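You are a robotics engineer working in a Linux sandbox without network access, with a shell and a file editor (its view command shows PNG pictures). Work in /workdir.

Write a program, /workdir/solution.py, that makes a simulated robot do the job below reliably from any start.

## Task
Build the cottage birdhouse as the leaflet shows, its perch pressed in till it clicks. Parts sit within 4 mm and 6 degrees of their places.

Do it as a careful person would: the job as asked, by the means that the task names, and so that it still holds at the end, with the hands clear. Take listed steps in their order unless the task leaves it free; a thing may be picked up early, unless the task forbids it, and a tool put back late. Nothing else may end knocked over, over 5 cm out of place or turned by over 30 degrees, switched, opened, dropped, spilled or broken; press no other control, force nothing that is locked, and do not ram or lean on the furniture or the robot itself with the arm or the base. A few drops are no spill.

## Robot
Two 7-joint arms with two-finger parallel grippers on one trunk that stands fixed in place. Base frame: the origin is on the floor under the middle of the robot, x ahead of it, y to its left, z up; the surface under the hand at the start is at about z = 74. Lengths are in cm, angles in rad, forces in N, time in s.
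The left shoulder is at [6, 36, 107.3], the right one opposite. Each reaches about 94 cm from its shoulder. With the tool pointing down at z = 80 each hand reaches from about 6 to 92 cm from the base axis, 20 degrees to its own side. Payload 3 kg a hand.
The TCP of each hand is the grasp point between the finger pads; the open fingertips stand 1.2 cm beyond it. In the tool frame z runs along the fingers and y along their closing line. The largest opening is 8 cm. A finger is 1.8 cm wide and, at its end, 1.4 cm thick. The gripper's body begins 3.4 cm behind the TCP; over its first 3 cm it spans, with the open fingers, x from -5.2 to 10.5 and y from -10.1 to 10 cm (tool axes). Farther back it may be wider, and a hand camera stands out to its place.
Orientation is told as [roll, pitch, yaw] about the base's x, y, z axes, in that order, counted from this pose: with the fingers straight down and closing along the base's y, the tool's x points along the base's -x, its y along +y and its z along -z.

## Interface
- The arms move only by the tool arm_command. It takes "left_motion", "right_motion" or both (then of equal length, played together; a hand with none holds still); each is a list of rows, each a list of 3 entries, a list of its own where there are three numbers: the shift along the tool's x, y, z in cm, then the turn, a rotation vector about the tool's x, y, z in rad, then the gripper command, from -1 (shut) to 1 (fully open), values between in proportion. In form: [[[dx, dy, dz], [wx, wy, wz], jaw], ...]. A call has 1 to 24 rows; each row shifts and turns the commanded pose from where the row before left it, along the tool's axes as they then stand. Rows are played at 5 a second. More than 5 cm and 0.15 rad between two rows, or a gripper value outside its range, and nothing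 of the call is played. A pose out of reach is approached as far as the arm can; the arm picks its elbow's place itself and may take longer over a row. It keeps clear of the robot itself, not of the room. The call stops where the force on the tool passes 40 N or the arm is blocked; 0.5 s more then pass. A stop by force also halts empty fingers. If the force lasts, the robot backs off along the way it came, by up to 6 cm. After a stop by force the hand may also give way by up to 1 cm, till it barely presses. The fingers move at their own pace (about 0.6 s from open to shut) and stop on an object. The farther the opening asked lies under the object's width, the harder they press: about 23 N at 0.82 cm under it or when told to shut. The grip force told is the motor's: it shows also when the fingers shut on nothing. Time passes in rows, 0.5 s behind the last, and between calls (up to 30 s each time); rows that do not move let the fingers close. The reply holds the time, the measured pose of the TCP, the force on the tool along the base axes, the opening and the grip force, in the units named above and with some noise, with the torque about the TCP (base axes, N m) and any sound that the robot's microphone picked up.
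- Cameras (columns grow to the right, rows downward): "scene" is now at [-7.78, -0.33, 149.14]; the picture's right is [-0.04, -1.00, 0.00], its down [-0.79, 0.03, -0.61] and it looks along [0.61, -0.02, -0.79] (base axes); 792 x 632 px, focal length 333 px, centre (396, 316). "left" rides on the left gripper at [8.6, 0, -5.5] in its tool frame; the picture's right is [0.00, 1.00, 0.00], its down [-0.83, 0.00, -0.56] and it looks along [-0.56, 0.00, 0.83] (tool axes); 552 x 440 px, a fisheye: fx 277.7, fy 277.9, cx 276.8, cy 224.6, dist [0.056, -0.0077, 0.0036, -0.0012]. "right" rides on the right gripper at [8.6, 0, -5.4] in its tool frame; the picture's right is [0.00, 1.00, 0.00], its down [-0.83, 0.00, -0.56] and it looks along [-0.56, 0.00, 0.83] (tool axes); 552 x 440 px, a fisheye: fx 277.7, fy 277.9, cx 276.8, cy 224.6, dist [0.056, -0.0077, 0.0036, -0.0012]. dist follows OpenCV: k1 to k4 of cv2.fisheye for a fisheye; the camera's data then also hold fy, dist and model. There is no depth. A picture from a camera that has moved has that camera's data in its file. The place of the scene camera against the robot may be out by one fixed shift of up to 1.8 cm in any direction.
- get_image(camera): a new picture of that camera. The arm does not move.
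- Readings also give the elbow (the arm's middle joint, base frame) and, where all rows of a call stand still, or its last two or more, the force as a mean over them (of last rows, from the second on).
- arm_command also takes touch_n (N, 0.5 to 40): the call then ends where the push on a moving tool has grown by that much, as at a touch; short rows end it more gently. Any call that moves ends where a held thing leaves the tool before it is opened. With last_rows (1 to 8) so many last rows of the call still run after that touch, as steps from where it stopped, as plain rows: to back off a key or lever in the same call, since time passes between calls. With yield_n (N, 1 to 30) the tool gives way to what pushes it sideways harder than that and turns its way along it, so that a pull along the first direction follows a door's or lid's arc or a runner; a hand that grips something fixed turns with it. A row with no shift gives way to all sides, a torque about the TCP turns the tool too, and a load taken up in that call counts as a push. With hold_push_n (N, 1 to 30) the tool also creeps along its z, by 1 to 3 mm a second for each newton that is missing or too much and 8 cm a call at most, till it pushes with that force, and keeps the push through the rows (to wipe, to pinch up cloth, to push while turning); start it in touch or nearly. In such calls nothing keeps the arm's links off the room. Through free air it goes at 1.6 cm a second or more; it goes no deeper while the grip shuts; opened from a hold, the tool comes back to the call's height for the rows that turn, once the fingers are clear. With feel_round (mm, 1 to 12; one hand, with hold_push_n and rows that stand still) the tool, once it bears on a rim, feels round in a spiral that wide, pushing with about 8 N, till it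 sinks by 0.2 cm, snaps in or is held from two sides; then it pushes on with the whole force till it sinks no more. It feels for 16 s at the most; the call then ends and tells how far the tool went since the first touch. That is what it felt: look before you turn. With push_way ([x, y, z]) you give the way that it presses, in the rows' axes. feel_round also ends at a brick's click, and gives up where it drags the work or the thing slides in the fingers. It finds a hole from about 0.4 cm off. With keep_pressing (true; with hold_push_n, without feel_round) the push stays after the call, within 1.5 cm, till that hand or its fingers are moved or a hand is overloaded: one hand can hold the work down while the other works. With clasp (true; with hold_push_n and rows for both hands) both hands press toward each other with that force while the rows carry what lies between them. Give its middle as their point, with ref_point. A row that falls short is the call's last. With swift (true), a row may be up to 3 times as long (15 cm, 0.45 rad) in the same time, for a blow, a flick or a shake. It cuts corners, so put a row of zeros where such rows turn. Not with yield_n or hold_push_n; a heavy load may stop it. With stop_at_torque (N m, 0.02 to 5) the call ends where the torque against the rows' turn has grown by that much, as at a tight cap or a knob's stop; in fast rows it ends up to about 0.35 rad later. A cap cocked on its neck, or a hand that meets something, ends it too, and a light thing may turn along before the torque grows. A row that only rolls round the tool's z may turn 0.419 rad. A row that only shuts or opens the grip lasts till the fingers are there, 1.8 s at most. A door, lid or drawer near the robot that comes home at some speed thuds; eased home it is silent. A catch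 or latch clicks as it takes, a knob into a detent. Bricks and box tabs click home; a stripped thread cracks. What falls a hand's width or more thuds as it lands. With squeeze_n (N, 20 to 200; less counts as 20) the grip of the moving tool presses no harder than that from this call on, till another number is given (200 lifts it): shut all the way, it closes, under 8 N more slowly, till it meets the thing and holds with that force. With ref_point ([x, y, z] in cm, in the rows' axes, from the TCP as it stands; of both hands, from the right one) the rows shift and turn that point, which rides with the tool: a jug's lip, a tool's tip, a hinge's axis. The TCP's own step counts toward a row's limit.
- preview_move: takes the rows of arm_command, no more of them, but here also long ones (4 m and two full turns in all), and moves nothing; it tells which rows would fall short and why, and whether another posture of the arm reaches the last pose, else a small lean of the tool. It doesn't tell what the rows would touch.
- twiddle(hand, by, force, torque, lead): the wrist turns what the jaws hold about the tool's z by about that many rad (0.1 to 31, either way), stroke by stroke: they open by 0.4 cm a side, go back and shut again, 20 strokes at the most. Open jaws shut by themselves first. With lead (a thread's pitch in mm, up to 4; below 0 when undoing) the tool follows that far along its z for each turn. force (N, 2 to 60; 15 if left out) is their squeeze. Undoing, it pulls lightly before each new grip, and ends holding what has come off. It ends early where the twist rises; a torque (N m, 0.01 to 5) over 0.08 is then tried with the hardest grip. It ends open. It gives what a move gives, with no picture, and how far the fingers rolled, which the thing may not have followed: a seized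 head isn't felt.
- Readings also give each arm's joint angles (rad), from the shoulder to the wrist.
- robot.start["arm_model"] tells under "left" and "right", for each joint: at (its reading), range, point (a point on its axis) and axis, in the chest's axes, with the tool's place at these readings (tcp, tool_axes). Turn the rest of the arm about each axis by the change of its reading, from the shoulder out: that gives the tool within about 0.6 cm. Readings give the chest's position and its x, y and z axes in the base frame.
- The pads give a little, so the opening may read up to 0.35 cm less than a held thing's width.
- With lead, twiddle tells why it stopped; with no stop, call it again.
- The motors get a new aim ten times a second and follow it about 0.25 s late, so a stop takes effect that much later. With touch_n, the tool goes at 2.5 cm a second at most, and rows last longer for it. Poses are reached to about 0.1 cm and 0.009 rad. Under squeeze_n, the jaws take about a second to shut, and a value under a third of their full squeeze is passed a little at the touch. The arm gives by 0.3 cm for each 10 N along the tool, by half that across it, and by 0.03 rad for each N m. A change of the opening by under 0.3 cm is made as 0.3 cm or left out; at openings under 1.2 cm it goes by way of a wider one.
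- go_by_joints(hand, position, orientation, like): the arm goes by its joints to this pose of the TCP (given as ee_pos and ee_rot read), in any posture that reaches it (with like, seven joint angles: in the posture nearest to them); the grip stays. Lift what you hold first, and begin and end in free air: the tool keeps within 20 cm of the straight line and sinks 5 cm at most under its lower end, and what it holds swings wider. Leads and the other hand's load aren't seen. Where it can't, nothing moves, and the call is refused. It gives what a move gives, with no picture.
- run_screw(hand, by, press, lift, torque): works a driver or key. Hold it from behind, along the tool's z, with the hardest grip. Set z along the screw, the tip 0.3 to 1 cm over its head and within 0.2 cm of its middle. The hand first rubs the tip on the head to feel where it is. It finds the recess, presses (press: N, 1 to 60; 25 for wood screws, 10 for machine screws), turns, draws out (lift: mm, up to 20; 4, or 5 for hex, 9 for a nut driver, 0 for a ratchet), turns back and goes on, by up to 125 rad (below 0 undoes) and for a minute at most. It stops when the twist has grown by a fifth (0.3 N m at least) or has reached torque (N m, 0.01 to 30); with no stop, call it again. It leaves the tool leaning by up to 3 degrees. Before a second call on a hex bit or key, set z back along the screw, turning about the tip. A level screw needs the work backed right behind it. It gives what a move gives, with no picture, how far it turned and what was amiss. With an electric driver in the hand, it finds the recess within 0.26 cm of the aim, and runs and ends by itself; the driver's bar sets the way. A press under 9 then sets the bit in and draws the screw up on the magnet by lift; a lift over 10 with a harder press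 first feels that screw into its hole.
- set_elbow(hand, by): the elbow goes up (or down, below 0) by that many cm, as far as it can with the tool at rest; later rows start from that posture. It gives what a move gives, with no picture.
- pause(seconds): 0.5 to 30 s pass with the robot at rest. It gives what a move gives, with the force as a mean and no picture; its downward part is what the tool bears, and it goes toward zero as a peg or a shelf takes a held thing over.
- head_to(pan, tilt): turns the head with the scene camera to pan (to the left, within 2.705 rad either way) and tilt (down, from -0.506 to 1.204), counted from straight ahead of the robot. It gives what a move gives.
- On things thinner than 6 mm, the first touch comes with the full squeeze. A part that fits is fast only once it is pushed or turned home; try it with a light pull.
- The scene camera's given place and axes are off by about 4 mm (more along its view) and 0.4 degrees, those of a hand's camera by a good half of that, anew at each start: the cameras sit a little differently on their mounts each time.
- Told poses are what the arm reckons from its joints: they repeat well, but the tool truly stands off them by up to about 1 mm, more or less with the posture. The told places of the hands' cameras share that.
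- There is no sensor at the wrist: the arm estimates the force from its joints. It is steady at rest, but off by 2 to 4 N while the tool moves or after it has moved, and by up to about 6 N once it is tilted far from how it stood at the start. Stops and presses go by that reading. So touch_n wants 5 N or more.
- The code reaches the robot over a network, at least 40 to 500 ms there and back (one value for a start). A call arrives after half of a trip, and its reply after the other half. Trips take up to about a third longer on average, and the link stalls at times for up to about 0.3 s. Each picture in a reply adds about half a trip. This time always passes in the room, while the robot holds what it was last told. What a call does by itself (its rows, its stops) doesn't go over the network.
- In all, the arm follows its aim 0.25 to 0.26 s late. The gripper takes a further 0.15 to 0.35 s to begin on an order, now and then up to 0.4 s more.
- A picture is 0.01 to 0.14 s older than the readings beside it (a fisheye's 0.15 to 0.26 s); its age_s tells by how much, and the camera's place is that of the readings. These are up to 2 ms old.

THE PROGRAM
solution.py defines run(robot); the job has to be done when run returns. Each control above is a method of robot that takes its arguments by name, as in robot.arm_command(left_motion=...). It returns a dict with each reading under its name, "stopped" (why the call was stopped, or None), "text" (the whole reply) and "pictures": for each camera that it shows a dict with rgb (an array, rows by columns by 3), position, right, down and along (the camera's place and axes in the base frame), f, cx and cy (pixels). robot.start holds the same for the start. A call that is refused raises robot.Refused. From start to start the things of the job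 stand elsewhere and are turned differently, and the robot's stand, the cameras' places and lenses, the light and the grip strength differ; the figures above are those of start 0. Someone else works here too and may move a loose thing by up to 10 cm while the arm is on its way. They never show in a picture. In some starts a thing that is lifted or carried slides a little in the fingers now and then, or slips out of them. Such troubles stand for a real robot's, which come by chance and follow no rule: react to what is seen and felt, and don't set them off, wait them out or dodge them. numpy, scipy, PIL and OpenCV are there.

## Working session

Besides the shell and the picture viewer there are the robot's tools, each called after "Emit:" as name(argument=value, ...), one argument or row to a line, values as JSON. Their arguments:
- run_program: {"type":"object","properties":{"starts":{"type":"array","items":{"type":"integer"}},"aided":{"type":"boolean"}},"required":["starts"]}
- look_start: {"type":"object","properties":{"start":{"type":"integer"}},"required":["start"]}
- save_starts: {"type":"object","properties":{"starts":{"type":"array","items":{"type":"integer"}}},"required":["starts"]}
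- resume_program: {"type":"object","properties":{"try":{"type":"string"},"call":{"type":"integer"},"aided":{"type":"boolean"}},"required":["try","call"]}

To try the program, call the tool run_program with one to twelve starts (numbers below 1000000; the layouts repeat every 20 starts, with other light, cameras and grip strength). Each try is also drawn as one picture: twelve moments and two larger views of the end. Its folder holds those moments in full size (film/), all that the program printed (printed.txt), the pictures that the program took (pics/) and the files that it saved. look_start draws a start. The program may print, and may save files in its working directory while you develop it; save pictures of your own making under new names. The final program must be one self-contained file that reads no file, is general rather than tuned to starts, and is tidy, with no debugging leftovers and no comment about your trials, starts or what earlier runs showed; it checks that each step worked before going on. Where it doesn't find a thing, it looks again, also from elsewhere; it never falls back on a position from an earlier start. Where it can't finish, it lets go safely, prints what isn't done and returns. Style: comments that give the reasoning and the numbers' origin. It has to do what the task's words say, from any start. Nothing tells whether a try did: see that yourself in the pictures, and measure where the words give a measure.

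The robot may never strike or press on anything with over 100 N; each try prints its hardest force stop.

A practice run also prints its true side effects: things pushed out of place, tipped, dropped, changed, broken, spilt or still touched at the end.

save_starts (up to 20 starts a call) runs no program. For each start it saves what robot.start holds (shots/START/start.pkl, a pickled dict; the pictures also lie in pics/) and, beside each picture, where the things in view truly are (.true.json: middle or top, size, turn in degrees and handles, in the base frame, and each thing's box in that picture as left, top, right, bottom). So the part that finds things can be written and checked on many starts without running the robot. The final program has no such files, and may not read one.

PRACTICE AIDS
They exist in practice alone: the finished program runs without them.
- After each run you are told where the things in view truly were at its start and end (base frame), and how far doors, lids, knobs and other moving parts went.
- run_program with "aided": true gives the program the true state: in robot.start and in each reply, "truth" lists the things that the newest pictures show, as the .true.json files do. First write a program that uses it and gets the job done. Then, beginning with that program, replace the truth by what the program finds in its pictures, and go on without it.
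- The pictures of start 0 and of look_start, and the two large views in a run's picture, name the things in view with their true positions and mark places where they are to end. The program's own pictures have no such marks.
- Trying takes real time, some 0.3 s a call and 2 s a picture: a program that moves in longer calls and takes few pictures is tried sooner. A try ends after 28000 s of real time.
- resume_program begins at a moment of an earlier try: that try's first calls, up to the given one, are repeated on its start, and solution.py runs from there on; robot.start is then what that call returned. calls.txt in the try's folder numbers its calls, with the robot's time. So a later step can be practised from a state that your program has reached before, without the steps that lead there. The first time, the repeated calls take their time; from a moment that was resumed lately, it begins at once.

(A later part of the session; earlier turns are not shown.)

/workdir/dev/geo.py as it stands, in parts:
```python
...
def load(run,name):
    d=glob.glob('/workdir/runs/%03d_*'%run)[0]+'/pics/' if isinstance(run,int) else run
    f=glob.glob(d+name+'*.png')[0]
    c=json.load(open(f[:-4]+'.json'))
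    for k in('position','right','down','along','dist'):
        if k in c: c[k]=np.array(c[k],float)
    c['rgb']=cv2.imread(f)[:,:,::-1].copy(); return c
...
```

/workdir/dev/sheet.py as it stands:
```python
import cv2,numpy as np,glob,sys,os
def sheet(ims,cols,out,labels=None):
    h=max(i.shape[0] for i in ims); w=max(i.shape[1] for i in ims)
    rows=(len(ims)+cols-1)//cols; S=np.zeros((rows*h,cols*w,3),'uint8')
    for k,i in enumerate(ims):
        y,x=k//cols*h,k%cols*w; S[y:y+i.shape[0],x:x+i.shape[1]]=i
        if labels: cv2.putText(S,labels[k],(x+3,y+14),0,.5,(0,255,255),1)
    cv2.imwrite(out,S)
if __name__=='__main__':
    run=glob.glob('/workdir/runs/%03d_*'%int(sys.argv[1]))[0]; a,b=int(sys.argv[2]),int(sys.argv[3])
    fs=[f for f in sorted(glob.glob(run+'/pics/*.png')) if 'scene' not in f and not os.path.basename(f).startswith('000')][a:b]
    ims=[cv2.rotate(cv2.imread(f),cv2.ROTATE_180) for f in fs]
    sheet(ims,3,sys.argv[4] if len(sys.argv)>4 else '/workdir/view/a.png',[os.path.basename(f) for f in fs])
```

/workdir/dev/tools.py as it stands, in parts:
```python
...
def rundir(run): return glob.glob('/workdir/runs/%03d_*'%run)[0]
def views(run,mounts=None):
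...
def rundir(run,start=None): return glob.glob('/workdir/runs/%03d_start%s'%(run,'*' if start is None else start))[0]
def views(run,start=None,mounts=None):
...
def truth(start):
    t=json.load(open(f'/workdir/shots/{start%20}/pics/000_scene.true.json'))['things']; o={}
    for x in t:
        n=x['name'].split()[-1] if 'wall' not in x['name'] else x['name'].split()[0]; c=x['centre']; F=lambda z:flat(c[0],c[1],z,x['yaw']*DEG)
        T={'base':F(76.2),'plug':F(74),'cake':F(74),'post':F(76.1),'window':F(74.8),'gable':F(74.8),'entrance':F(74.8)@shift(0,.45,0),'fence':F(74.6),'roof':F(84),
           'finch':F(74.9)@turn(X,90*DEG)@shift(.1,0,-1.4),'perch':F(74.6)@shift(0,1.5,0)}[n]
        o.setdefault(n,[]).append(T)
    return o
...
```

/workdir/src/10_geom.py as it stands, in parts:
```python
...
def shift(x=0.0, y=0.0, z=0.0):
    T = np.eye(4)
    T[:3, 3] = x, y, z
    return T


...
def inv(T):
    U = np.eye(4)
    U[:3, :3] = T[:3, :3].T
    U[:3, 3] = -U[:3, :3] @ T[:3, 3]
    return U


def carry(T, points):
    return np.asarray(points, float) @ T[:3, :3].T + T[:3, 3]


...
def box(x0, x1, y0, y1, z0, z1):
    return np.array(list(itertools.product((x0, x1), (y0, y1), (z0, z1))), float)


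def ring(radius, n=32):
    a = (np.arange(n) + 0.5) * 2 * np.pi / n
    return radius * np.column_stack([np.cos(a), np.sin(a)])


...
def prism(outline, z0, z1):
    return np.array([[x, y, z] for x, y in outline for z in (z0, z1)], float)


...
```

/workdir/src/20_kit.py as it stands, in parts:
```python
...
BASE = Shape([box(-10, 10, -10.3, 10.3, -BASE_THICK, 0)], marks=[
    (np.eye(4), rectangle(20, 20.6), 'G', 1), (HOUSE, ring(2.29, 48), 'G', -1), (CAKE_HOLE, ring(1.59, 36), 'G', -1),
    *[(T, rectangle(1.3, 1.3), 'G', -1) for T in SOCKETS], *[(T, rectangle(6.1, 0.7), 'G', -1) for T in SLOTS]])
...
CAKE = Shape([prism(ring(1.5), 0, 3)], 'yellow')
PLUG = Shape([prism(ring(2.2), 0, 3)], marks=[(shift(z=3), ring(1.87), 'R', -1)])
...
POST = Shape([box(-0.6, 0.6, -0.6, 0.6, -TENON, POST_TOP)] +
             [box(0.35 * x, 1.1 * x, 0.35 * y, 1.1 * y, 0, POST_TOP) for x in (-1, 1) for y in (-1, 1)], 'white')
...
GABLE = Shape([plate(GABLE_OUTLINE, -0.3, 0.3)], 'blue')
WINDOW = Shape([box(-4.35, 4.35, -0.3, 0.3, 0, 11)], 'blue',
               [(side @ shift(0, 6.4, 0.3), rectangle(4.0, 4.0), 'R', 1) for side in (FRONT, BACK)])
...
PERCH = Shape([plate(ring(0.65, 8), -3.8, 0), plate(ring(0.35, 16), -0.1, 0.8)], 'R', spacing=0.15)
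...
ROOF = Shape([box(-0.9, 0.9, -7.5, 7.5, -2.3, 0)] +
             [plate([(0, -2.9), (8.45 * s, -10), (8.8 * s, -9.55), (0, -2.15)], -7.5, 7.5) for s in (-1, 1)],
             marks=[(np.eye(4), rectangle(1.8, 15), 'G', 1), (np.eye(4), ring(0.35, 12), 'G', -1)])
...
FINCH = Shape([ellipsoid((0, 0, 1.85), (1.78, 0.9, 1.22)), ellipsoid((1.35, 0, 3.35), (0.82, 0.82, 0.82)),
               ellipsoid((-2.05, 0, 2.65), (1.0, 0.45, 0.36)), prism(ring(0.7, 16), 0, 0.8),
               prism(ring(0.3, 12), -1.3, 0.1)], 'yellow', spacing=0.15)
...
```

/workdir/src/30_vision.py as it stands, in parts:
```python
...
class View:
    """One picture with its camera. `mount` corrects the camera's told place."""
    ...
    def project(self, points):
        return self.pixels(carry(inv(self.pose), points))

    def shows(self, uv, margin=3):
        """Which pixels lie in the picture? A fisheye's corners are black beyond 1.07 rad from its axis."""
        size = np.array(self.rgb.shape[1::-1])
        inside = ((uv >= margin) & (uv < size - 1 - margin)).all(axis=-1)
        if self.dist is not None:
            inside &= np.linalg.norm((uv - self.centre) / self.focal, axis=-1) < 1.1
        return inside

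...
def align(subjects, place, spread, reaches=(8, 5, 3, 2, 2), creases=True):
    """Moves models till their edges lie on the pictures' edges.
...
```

View /workdir/view/a.png

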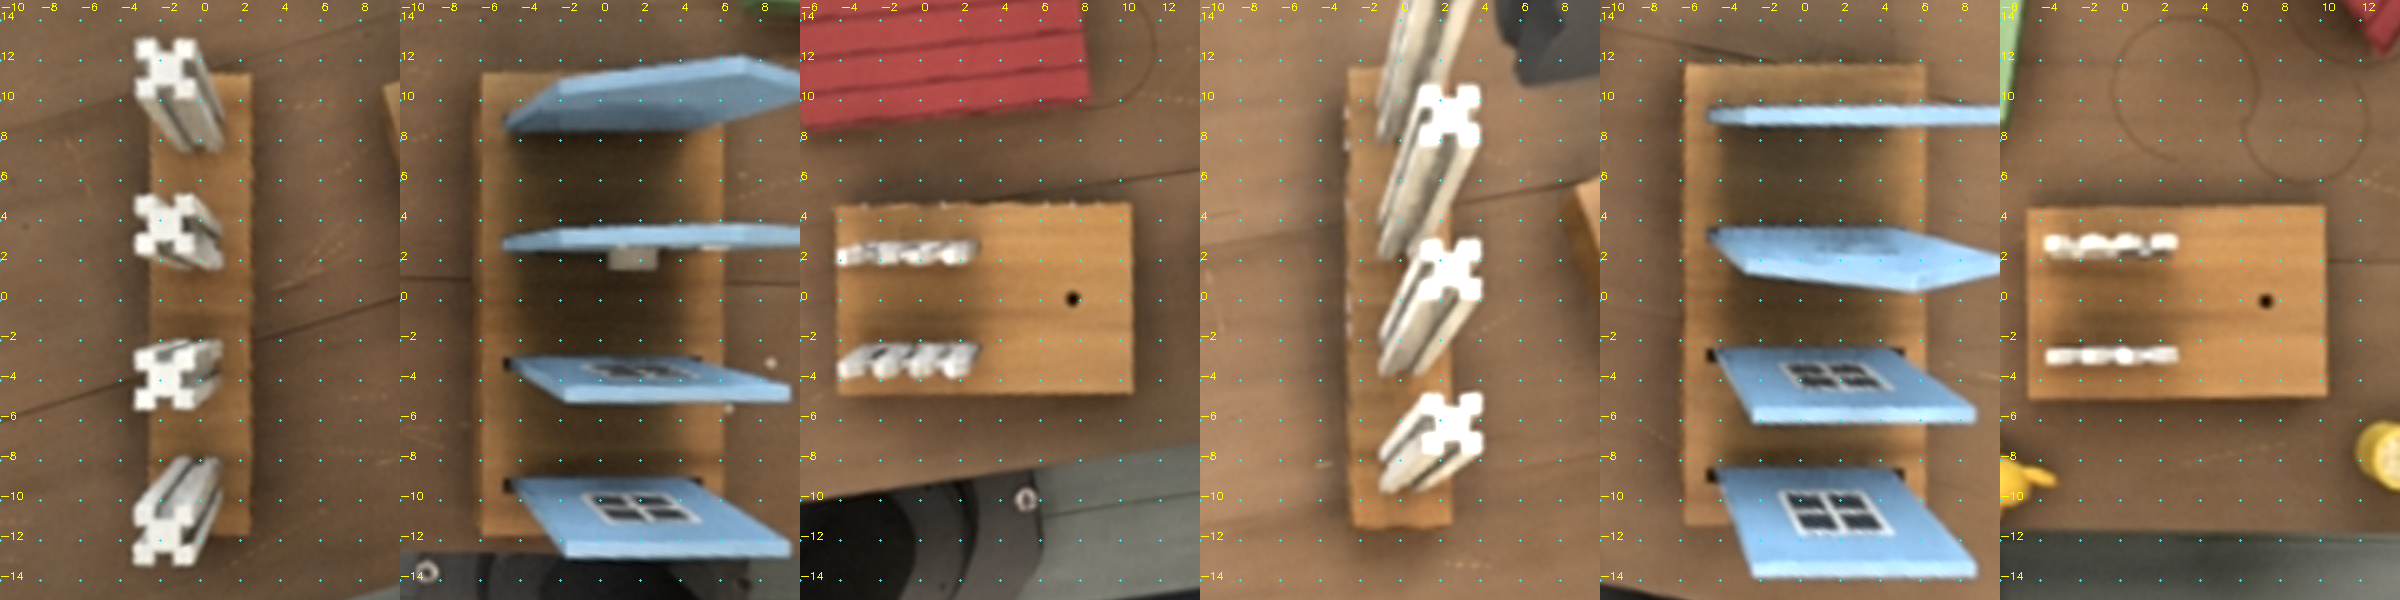

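View /workdir/view/b.png

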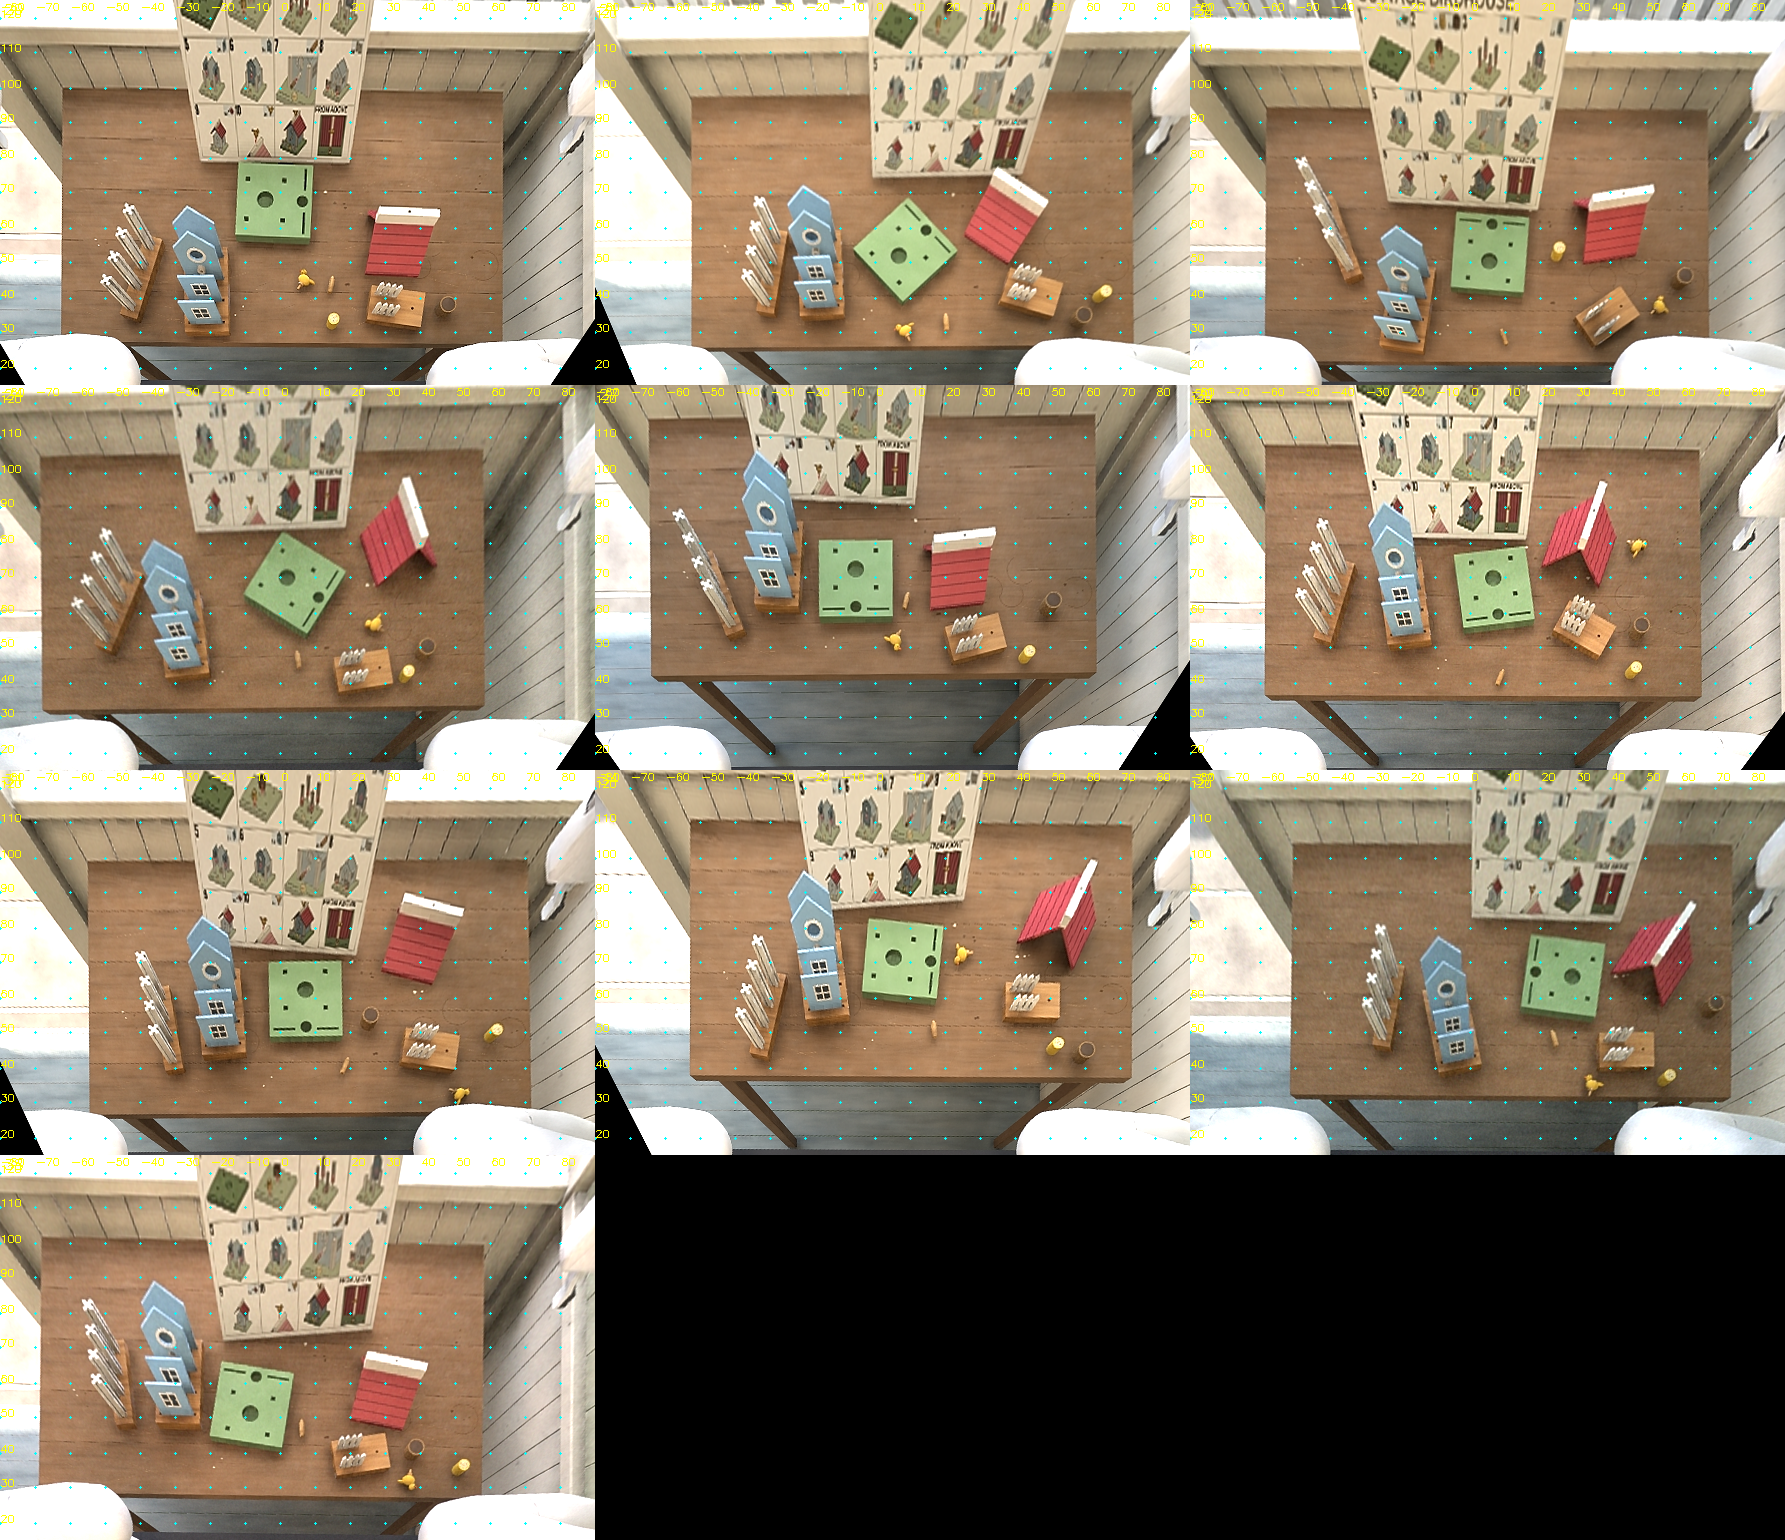

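```bash
cd /workdir; cat > dev/t6.py <<'E'
from tools import *
def sil(v,solids,T):
    m=np.zeros(v.rgb.shape[:2],'uint8')
    for c in solids:
        uv=v.project(carry(T,c)); cv2.fillConvexPoly(m,cv2.convexHull((uv*16).astype('int32')),1,8,4)
    return m
import collections; st=collections.defaultdict(list)
for s in (20,21,22,24,27,29,31,34,37,38):
    t=truth(s); V=views(11,s); sc=View(load(rundir(11,s)+'/pics/','018_scene')); sc.side='scene'
    B=t['base'][0]
    for reaches in ((10,8,5,3,2),):
        x,su,_=align([(sc,BASE,[])],lambda x:[inv(shift(*x)@sc.pose)@B],[1,1,1],reaches); sc.pose=shift(*x)@sc.pose; print(s,x,su,end=' ')
    for v in (sc,V[0],V[1],V[2]):
        L=cv2.GaussianBlur(v.light,(0,0),.8)+.01; F=np.dstack([np.log(L[...,0]/L[...,1]),np.log(L[...,2]/L[...,1]),np.log(L[...,1])])
        g=np.mgrid[42:80:1.,-50:50:1.].reshape(2,-1).T; uv=v.project(np.c_[g,np.full(len(g),74)]); uv=uv[v.shows(uv)].astype(int); f=F[uv[:,1],uv[:,0]]
        f=f[(f[:,0]>f[:,1]+.5)]; tb=np.median(f,0); F=F-tb
        if v is sc: print(tb)
        def add(n,solids,T,er=1):
            m=sil(v,solids,T); m=cv2.erode(m,np.ones((2*er+1,)*2,'uint8'))
            c=v.project(carry(T,np.vstack(solids).mean(0)[None]))
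            if m.sum()>3 and (v is sc or (v.shows(c,40)[0] and c[0,1]<290)): st[n,v is sc].append(np.percentile(F[m>0],[20,50,80],axis=0))
        cs=lambda S:[k.corners for k in S.solids]
        st['table',v is sc].append(np.percentile(f-tb,[20,50,80],axis=0))
        add('base',cs(BASE),B); add('cake',cs(CAKE),t['cake'][0]); add('caketop',[prism(ring(1.2),2.9,3)],t['cake'][0]); add('plugtop',[prism(ring(1.8),2.9,3)],t['plug'][0]); add('plug',cs(PLUG),t['plug'][0])
        add('finch',cs(FINCH)[:1],t['finch'][0]); add('perch',cs(PERCH)[:1],t['perch'][0]); add('roof',cs(ROOF)[1:],t['roof'][0]); add('ridge',cs(ROOF)[:1],t['roof'][0])
        add('post',cs(POST),t['post'][0]); add('gable',cs(GABLE),t['gable'][0]); add('window',cs(WINDOW),t['window'][0]); add('fence',[box(-3,3,-.3,.3,2,5)],t['fence'][0]); add('rack',[box(5,10,-2,7,1.5,1.6)],t['fence'][0])
for k in sorted(st):
    a=np.array(st[k]); print('%-8s %s'%(k[0],'scene' if k[1] else 'hand '),len(a),'med',np.median(a[:,1],0).round(2),'min',a[:,1].min(0).round(2),'max',a[:,1].max(0).round(2),'p20',np.median(a[:,0],0).round(2),'p80',np.median(a[:,2],0).round(2))
E
cd dev; python3 t6.py
```

```text
20 [ 0.09   0.718 -0.515] 0.9983221476510067 [ 0.602 -0.687 -0.685]
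21 [ 1.117  0.023 -0.605] 1.0 [ 0.596 -0.697 -0.621]
22 [ 0.541 -0.1   -0.81 ] 1.0 [ 0.589 -0.654 -0.791]
24 [-0.455 -0.395 -1.07 ] 0.9966442953020134 [ 0.604 -0.734 -0.854]
27 [ 0.566 -0.664 -1.524] 1.0 [ 0.578 -0.646 -0.842]
29 [ 0.394 -0.904  0.512] 0.9932885906040269 [ 0.628 -0.702 -0.882]
31 [ 0.128 -1.514 -0.51 ] 1.0 [ 0.616 -0.696 -0.816]
34 [ 0.026  0.41  -0.916] 1.0 [ 0.611 -0.712 -0.751]
37 [ 0.548  1.331 -0.645] 1.0 [ 0.513 -0.663 -0.76 ]
38 [-0.411 -0.249 -0.936] 1.0 [ 0.646 -0.638 -0.962]
base     hand  18 med [-0.94 -0.08  1.21] min [-0.97 -0.16  0.96] max [-0.9  -0.04  1.41] p20 [-0.96 -0.11  1.  ] p80 [-0.92 -0.06  1.24]
base     scene 10 med [-0.94 -0.09  1.09] min [-0.98 -0.17  0.96] max [-0.92 -0.04  1.28] p20 [-0.96 -0.12  0.83] p80 [-0.91 -0.05  1.15]
cake     hand  18 med [-0.27 -0.41  1.47] min [-0.34 -0.79  0.83] max [-0.22 -0.15  1.68] p20 [-0.35 -1.12  0.84] p80 [-0.17 -0.02  1.68]
cake     scene 10 med [-0.2  -0.59  1.02] min [-0.29 -0.83  0.15] max [-0.07 -0.31  1.48] p20 [-0.33 -1.36  0.16] p80 [ 0.   -0.1   1.58]
caketop  hand  16 med [-0.36 -0.01  1.68] min [-0.39 -0.15  1.39] max [-0.29  0.05  1.77] p20 [-0.38 -0.17  1.58] p80 [-0.31  0.06  1.75]
caketop  scene 10 med [-0.33 -0.06  1.57] min [-0.37 -0.16  1.24] max [-0.3   0.03  1.74] p20 [-0.35 -0.18  1.5 ] p80 [-0.3   0.03  1.66]
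fence    hand  19 med [-0.48  0.52  1.26] min [-0.54  0.4   0.69] max [-0.34  0.65  1.69] p20 [-0.51  0.45  0.94] p80 [-0.38  0.56  1.57]
fence    scene 10 med [-0.37  0.31  0.94] min [-0.45  0.27  0.74] max [-0.33  0.44  1.21] p20 [-0.4   0.28  0.71] p80 [-0.34  0.38  1.14]
finch    hand  19 med [-0.08 -1.41  1.27] min [-0.12 -1.52  0.86] max [-0.04 -1.3   1.48] p20 [-0.12 -1.51  0.96] p80 [-0.03 -1.18  1.51]
finch    scene 10 med [-0.05 -1.22  1.16] min [-0.1  -1.28  0.64] max [-0.02 -1.1   1.27] p20 [-0.11 -1.37  0.81] p80 [-0.01 -0.99  1.38]
gable    hand  11 med [-0.95  0.85  0.56] min [-1.08  0.8   0.4 ] max [-0.89  1.03  1.29] p20 [-1.    0.69 -0.29] p80 [-0.68  0.91  1.02]
gable    scene 10 med [-0.95  0.8   0.66] min [-0.99  0.72  0.51] max [-0.92  0.86  0.99] p20 [-1.02  0.71  0.58] p80 [-0.8   0.87  0.9 ]
perch    hand  24 med [ 0.   -0.31  0.69] min [-0.03 -0.4   0.07] max [ 0.1  -0.22  0.92] p20 [-0.04 -0.35  0.26] p80 [ 0.04 -0.26  0.95]
perch    scene 10 med [-0.   -0.25  0.68] min [-0.05 -0.36  0.45] max [ 0.06 -0.16  0.9 ] p20 [-0.06 -0.3   0.39] p80 [ 0.03 -0.18  0.87]
plug     hand  16 med [-0.08  0.07 -0.5 ] min [-0.13 -0.04 -0.64] max [-0.04  0.15 -0.14] p20 [-0.13 -0.11 -0.72] p80 [-0.03  0.24 -0.07]
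plug     scene 10 med [-0.05 -0.02 -0.59] min [-0.11 -0.1  -1.05] max [-0.01  0.07 -0.34] p20 [-0.1  -0.32 -1.04] p80 [ 0.1   0.16 -0.22]
plugtop  hand  16 med [-0.12  0.23 -0.54] min [-0.21  0.2  -0.69] max [-0.09  0.32 -0.2 ] p20 [-0.15  0.12 -0.64] p80 [-0.08  0.26 -0.44]
plugtop  scene 10 med [-0.11  0.17 -0.57] min [-0.16  0.16 -0.97] max [-0.08  0.26 -0.39] p20 [-0.14  0.08 -0.63] p80 [-0.08  0.22 -0.48]
post     hand  11 med [-0.46  0.48  1.14] min [-0.51  0.27  0.63] max [-0.41  0.57  1.62] p20 [-0.53  0.35  0.65] p80 [-0.37  0.58  1.87]
post     scene 10 med [-0.38  0.32  0.8 ] min [-0.41  0.15  0.65] max [-0.31  0.41  0.95] p20 [-0.45  0.26  0.48] p80 [-0.33  0.43  1.06]
rack     hand  20 med [ 0.1  -0.4   0.69] min [ 0.03 -0.44  0.37] max [ 0.12 -0.23  0.93] p20 [ 0.08 -0.45  0.58] p80 [ 0.12 -0.35  0.76]
rack     scene 10 med [ 0.07 -0.29  0.67] min [ 0.03 -0.33  0.38] max [ 0.09 -0.22  0.84] p20 [ 0.05 -0.32  0.58] p80 [ 0.1  -0.25  0.73]
ridge    hand  8 med [-0.52  0.57  2.02] min [-0.54  0.4   0.96] max [-0.36  0.6   2.22] p20 [-0.54  0.45  1.36] p80 [-0.37  0.58  2.06]
ridge    scene 10 med [-0.47  0.49  1.58] min [-0.58  0.32  0.95] max [-0.34  0.65  2.18] p20 [-0.55  0.29  1.18] p80 [-0.33  0.59  2.06]
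roof     hand  10 med [ 1.27  0.54 -0.66] min [ 1.19  0.44 -0.82] max [ 1.33  0.9  -0.6 ] p20 [ 0.06  0.49 -0.87] p80 [1.32 0.65 0.55]
roof     scene 10 med [ 1.17  0.56 -0.64] min [ 1.09  0.41 -0.88] max [ 1.31  0.78 -0.52] p20 [ 0.98  0.51 -0.89] p80 [ 1.23  0.59 -0.49]
table    hand  30 med [0. 0. 0.] min [-0. -0. -0.] max [0. 0. 0.] p20 [-0.04 -0.09 -0.5 ] p80 [0.07 0.07 0.23]
table    scene 10 med [0. 0. 0.] min [ 0. -0.  0.] max [0. 0. 0.] p20 [-0.05 -0.08 -0.47] p80 [0.06 0.08 0.2 ]
window   hand  18 med [-0.87  0.89  0.82] min [-0.98  0.65  0.48] max [-0.7   0.97  1.24] p20 [-0.99  0.74  0.27] p80 [-0.66  0.95  1.36]
window   scene 10 med [-0.82  0.67  0.71] min [-0.85  0.54  0.41] max [-0.75  0.77  0.95] p20 [-0.9   0.46  0.07] p80 [-0.48  0.73  0.87]
```

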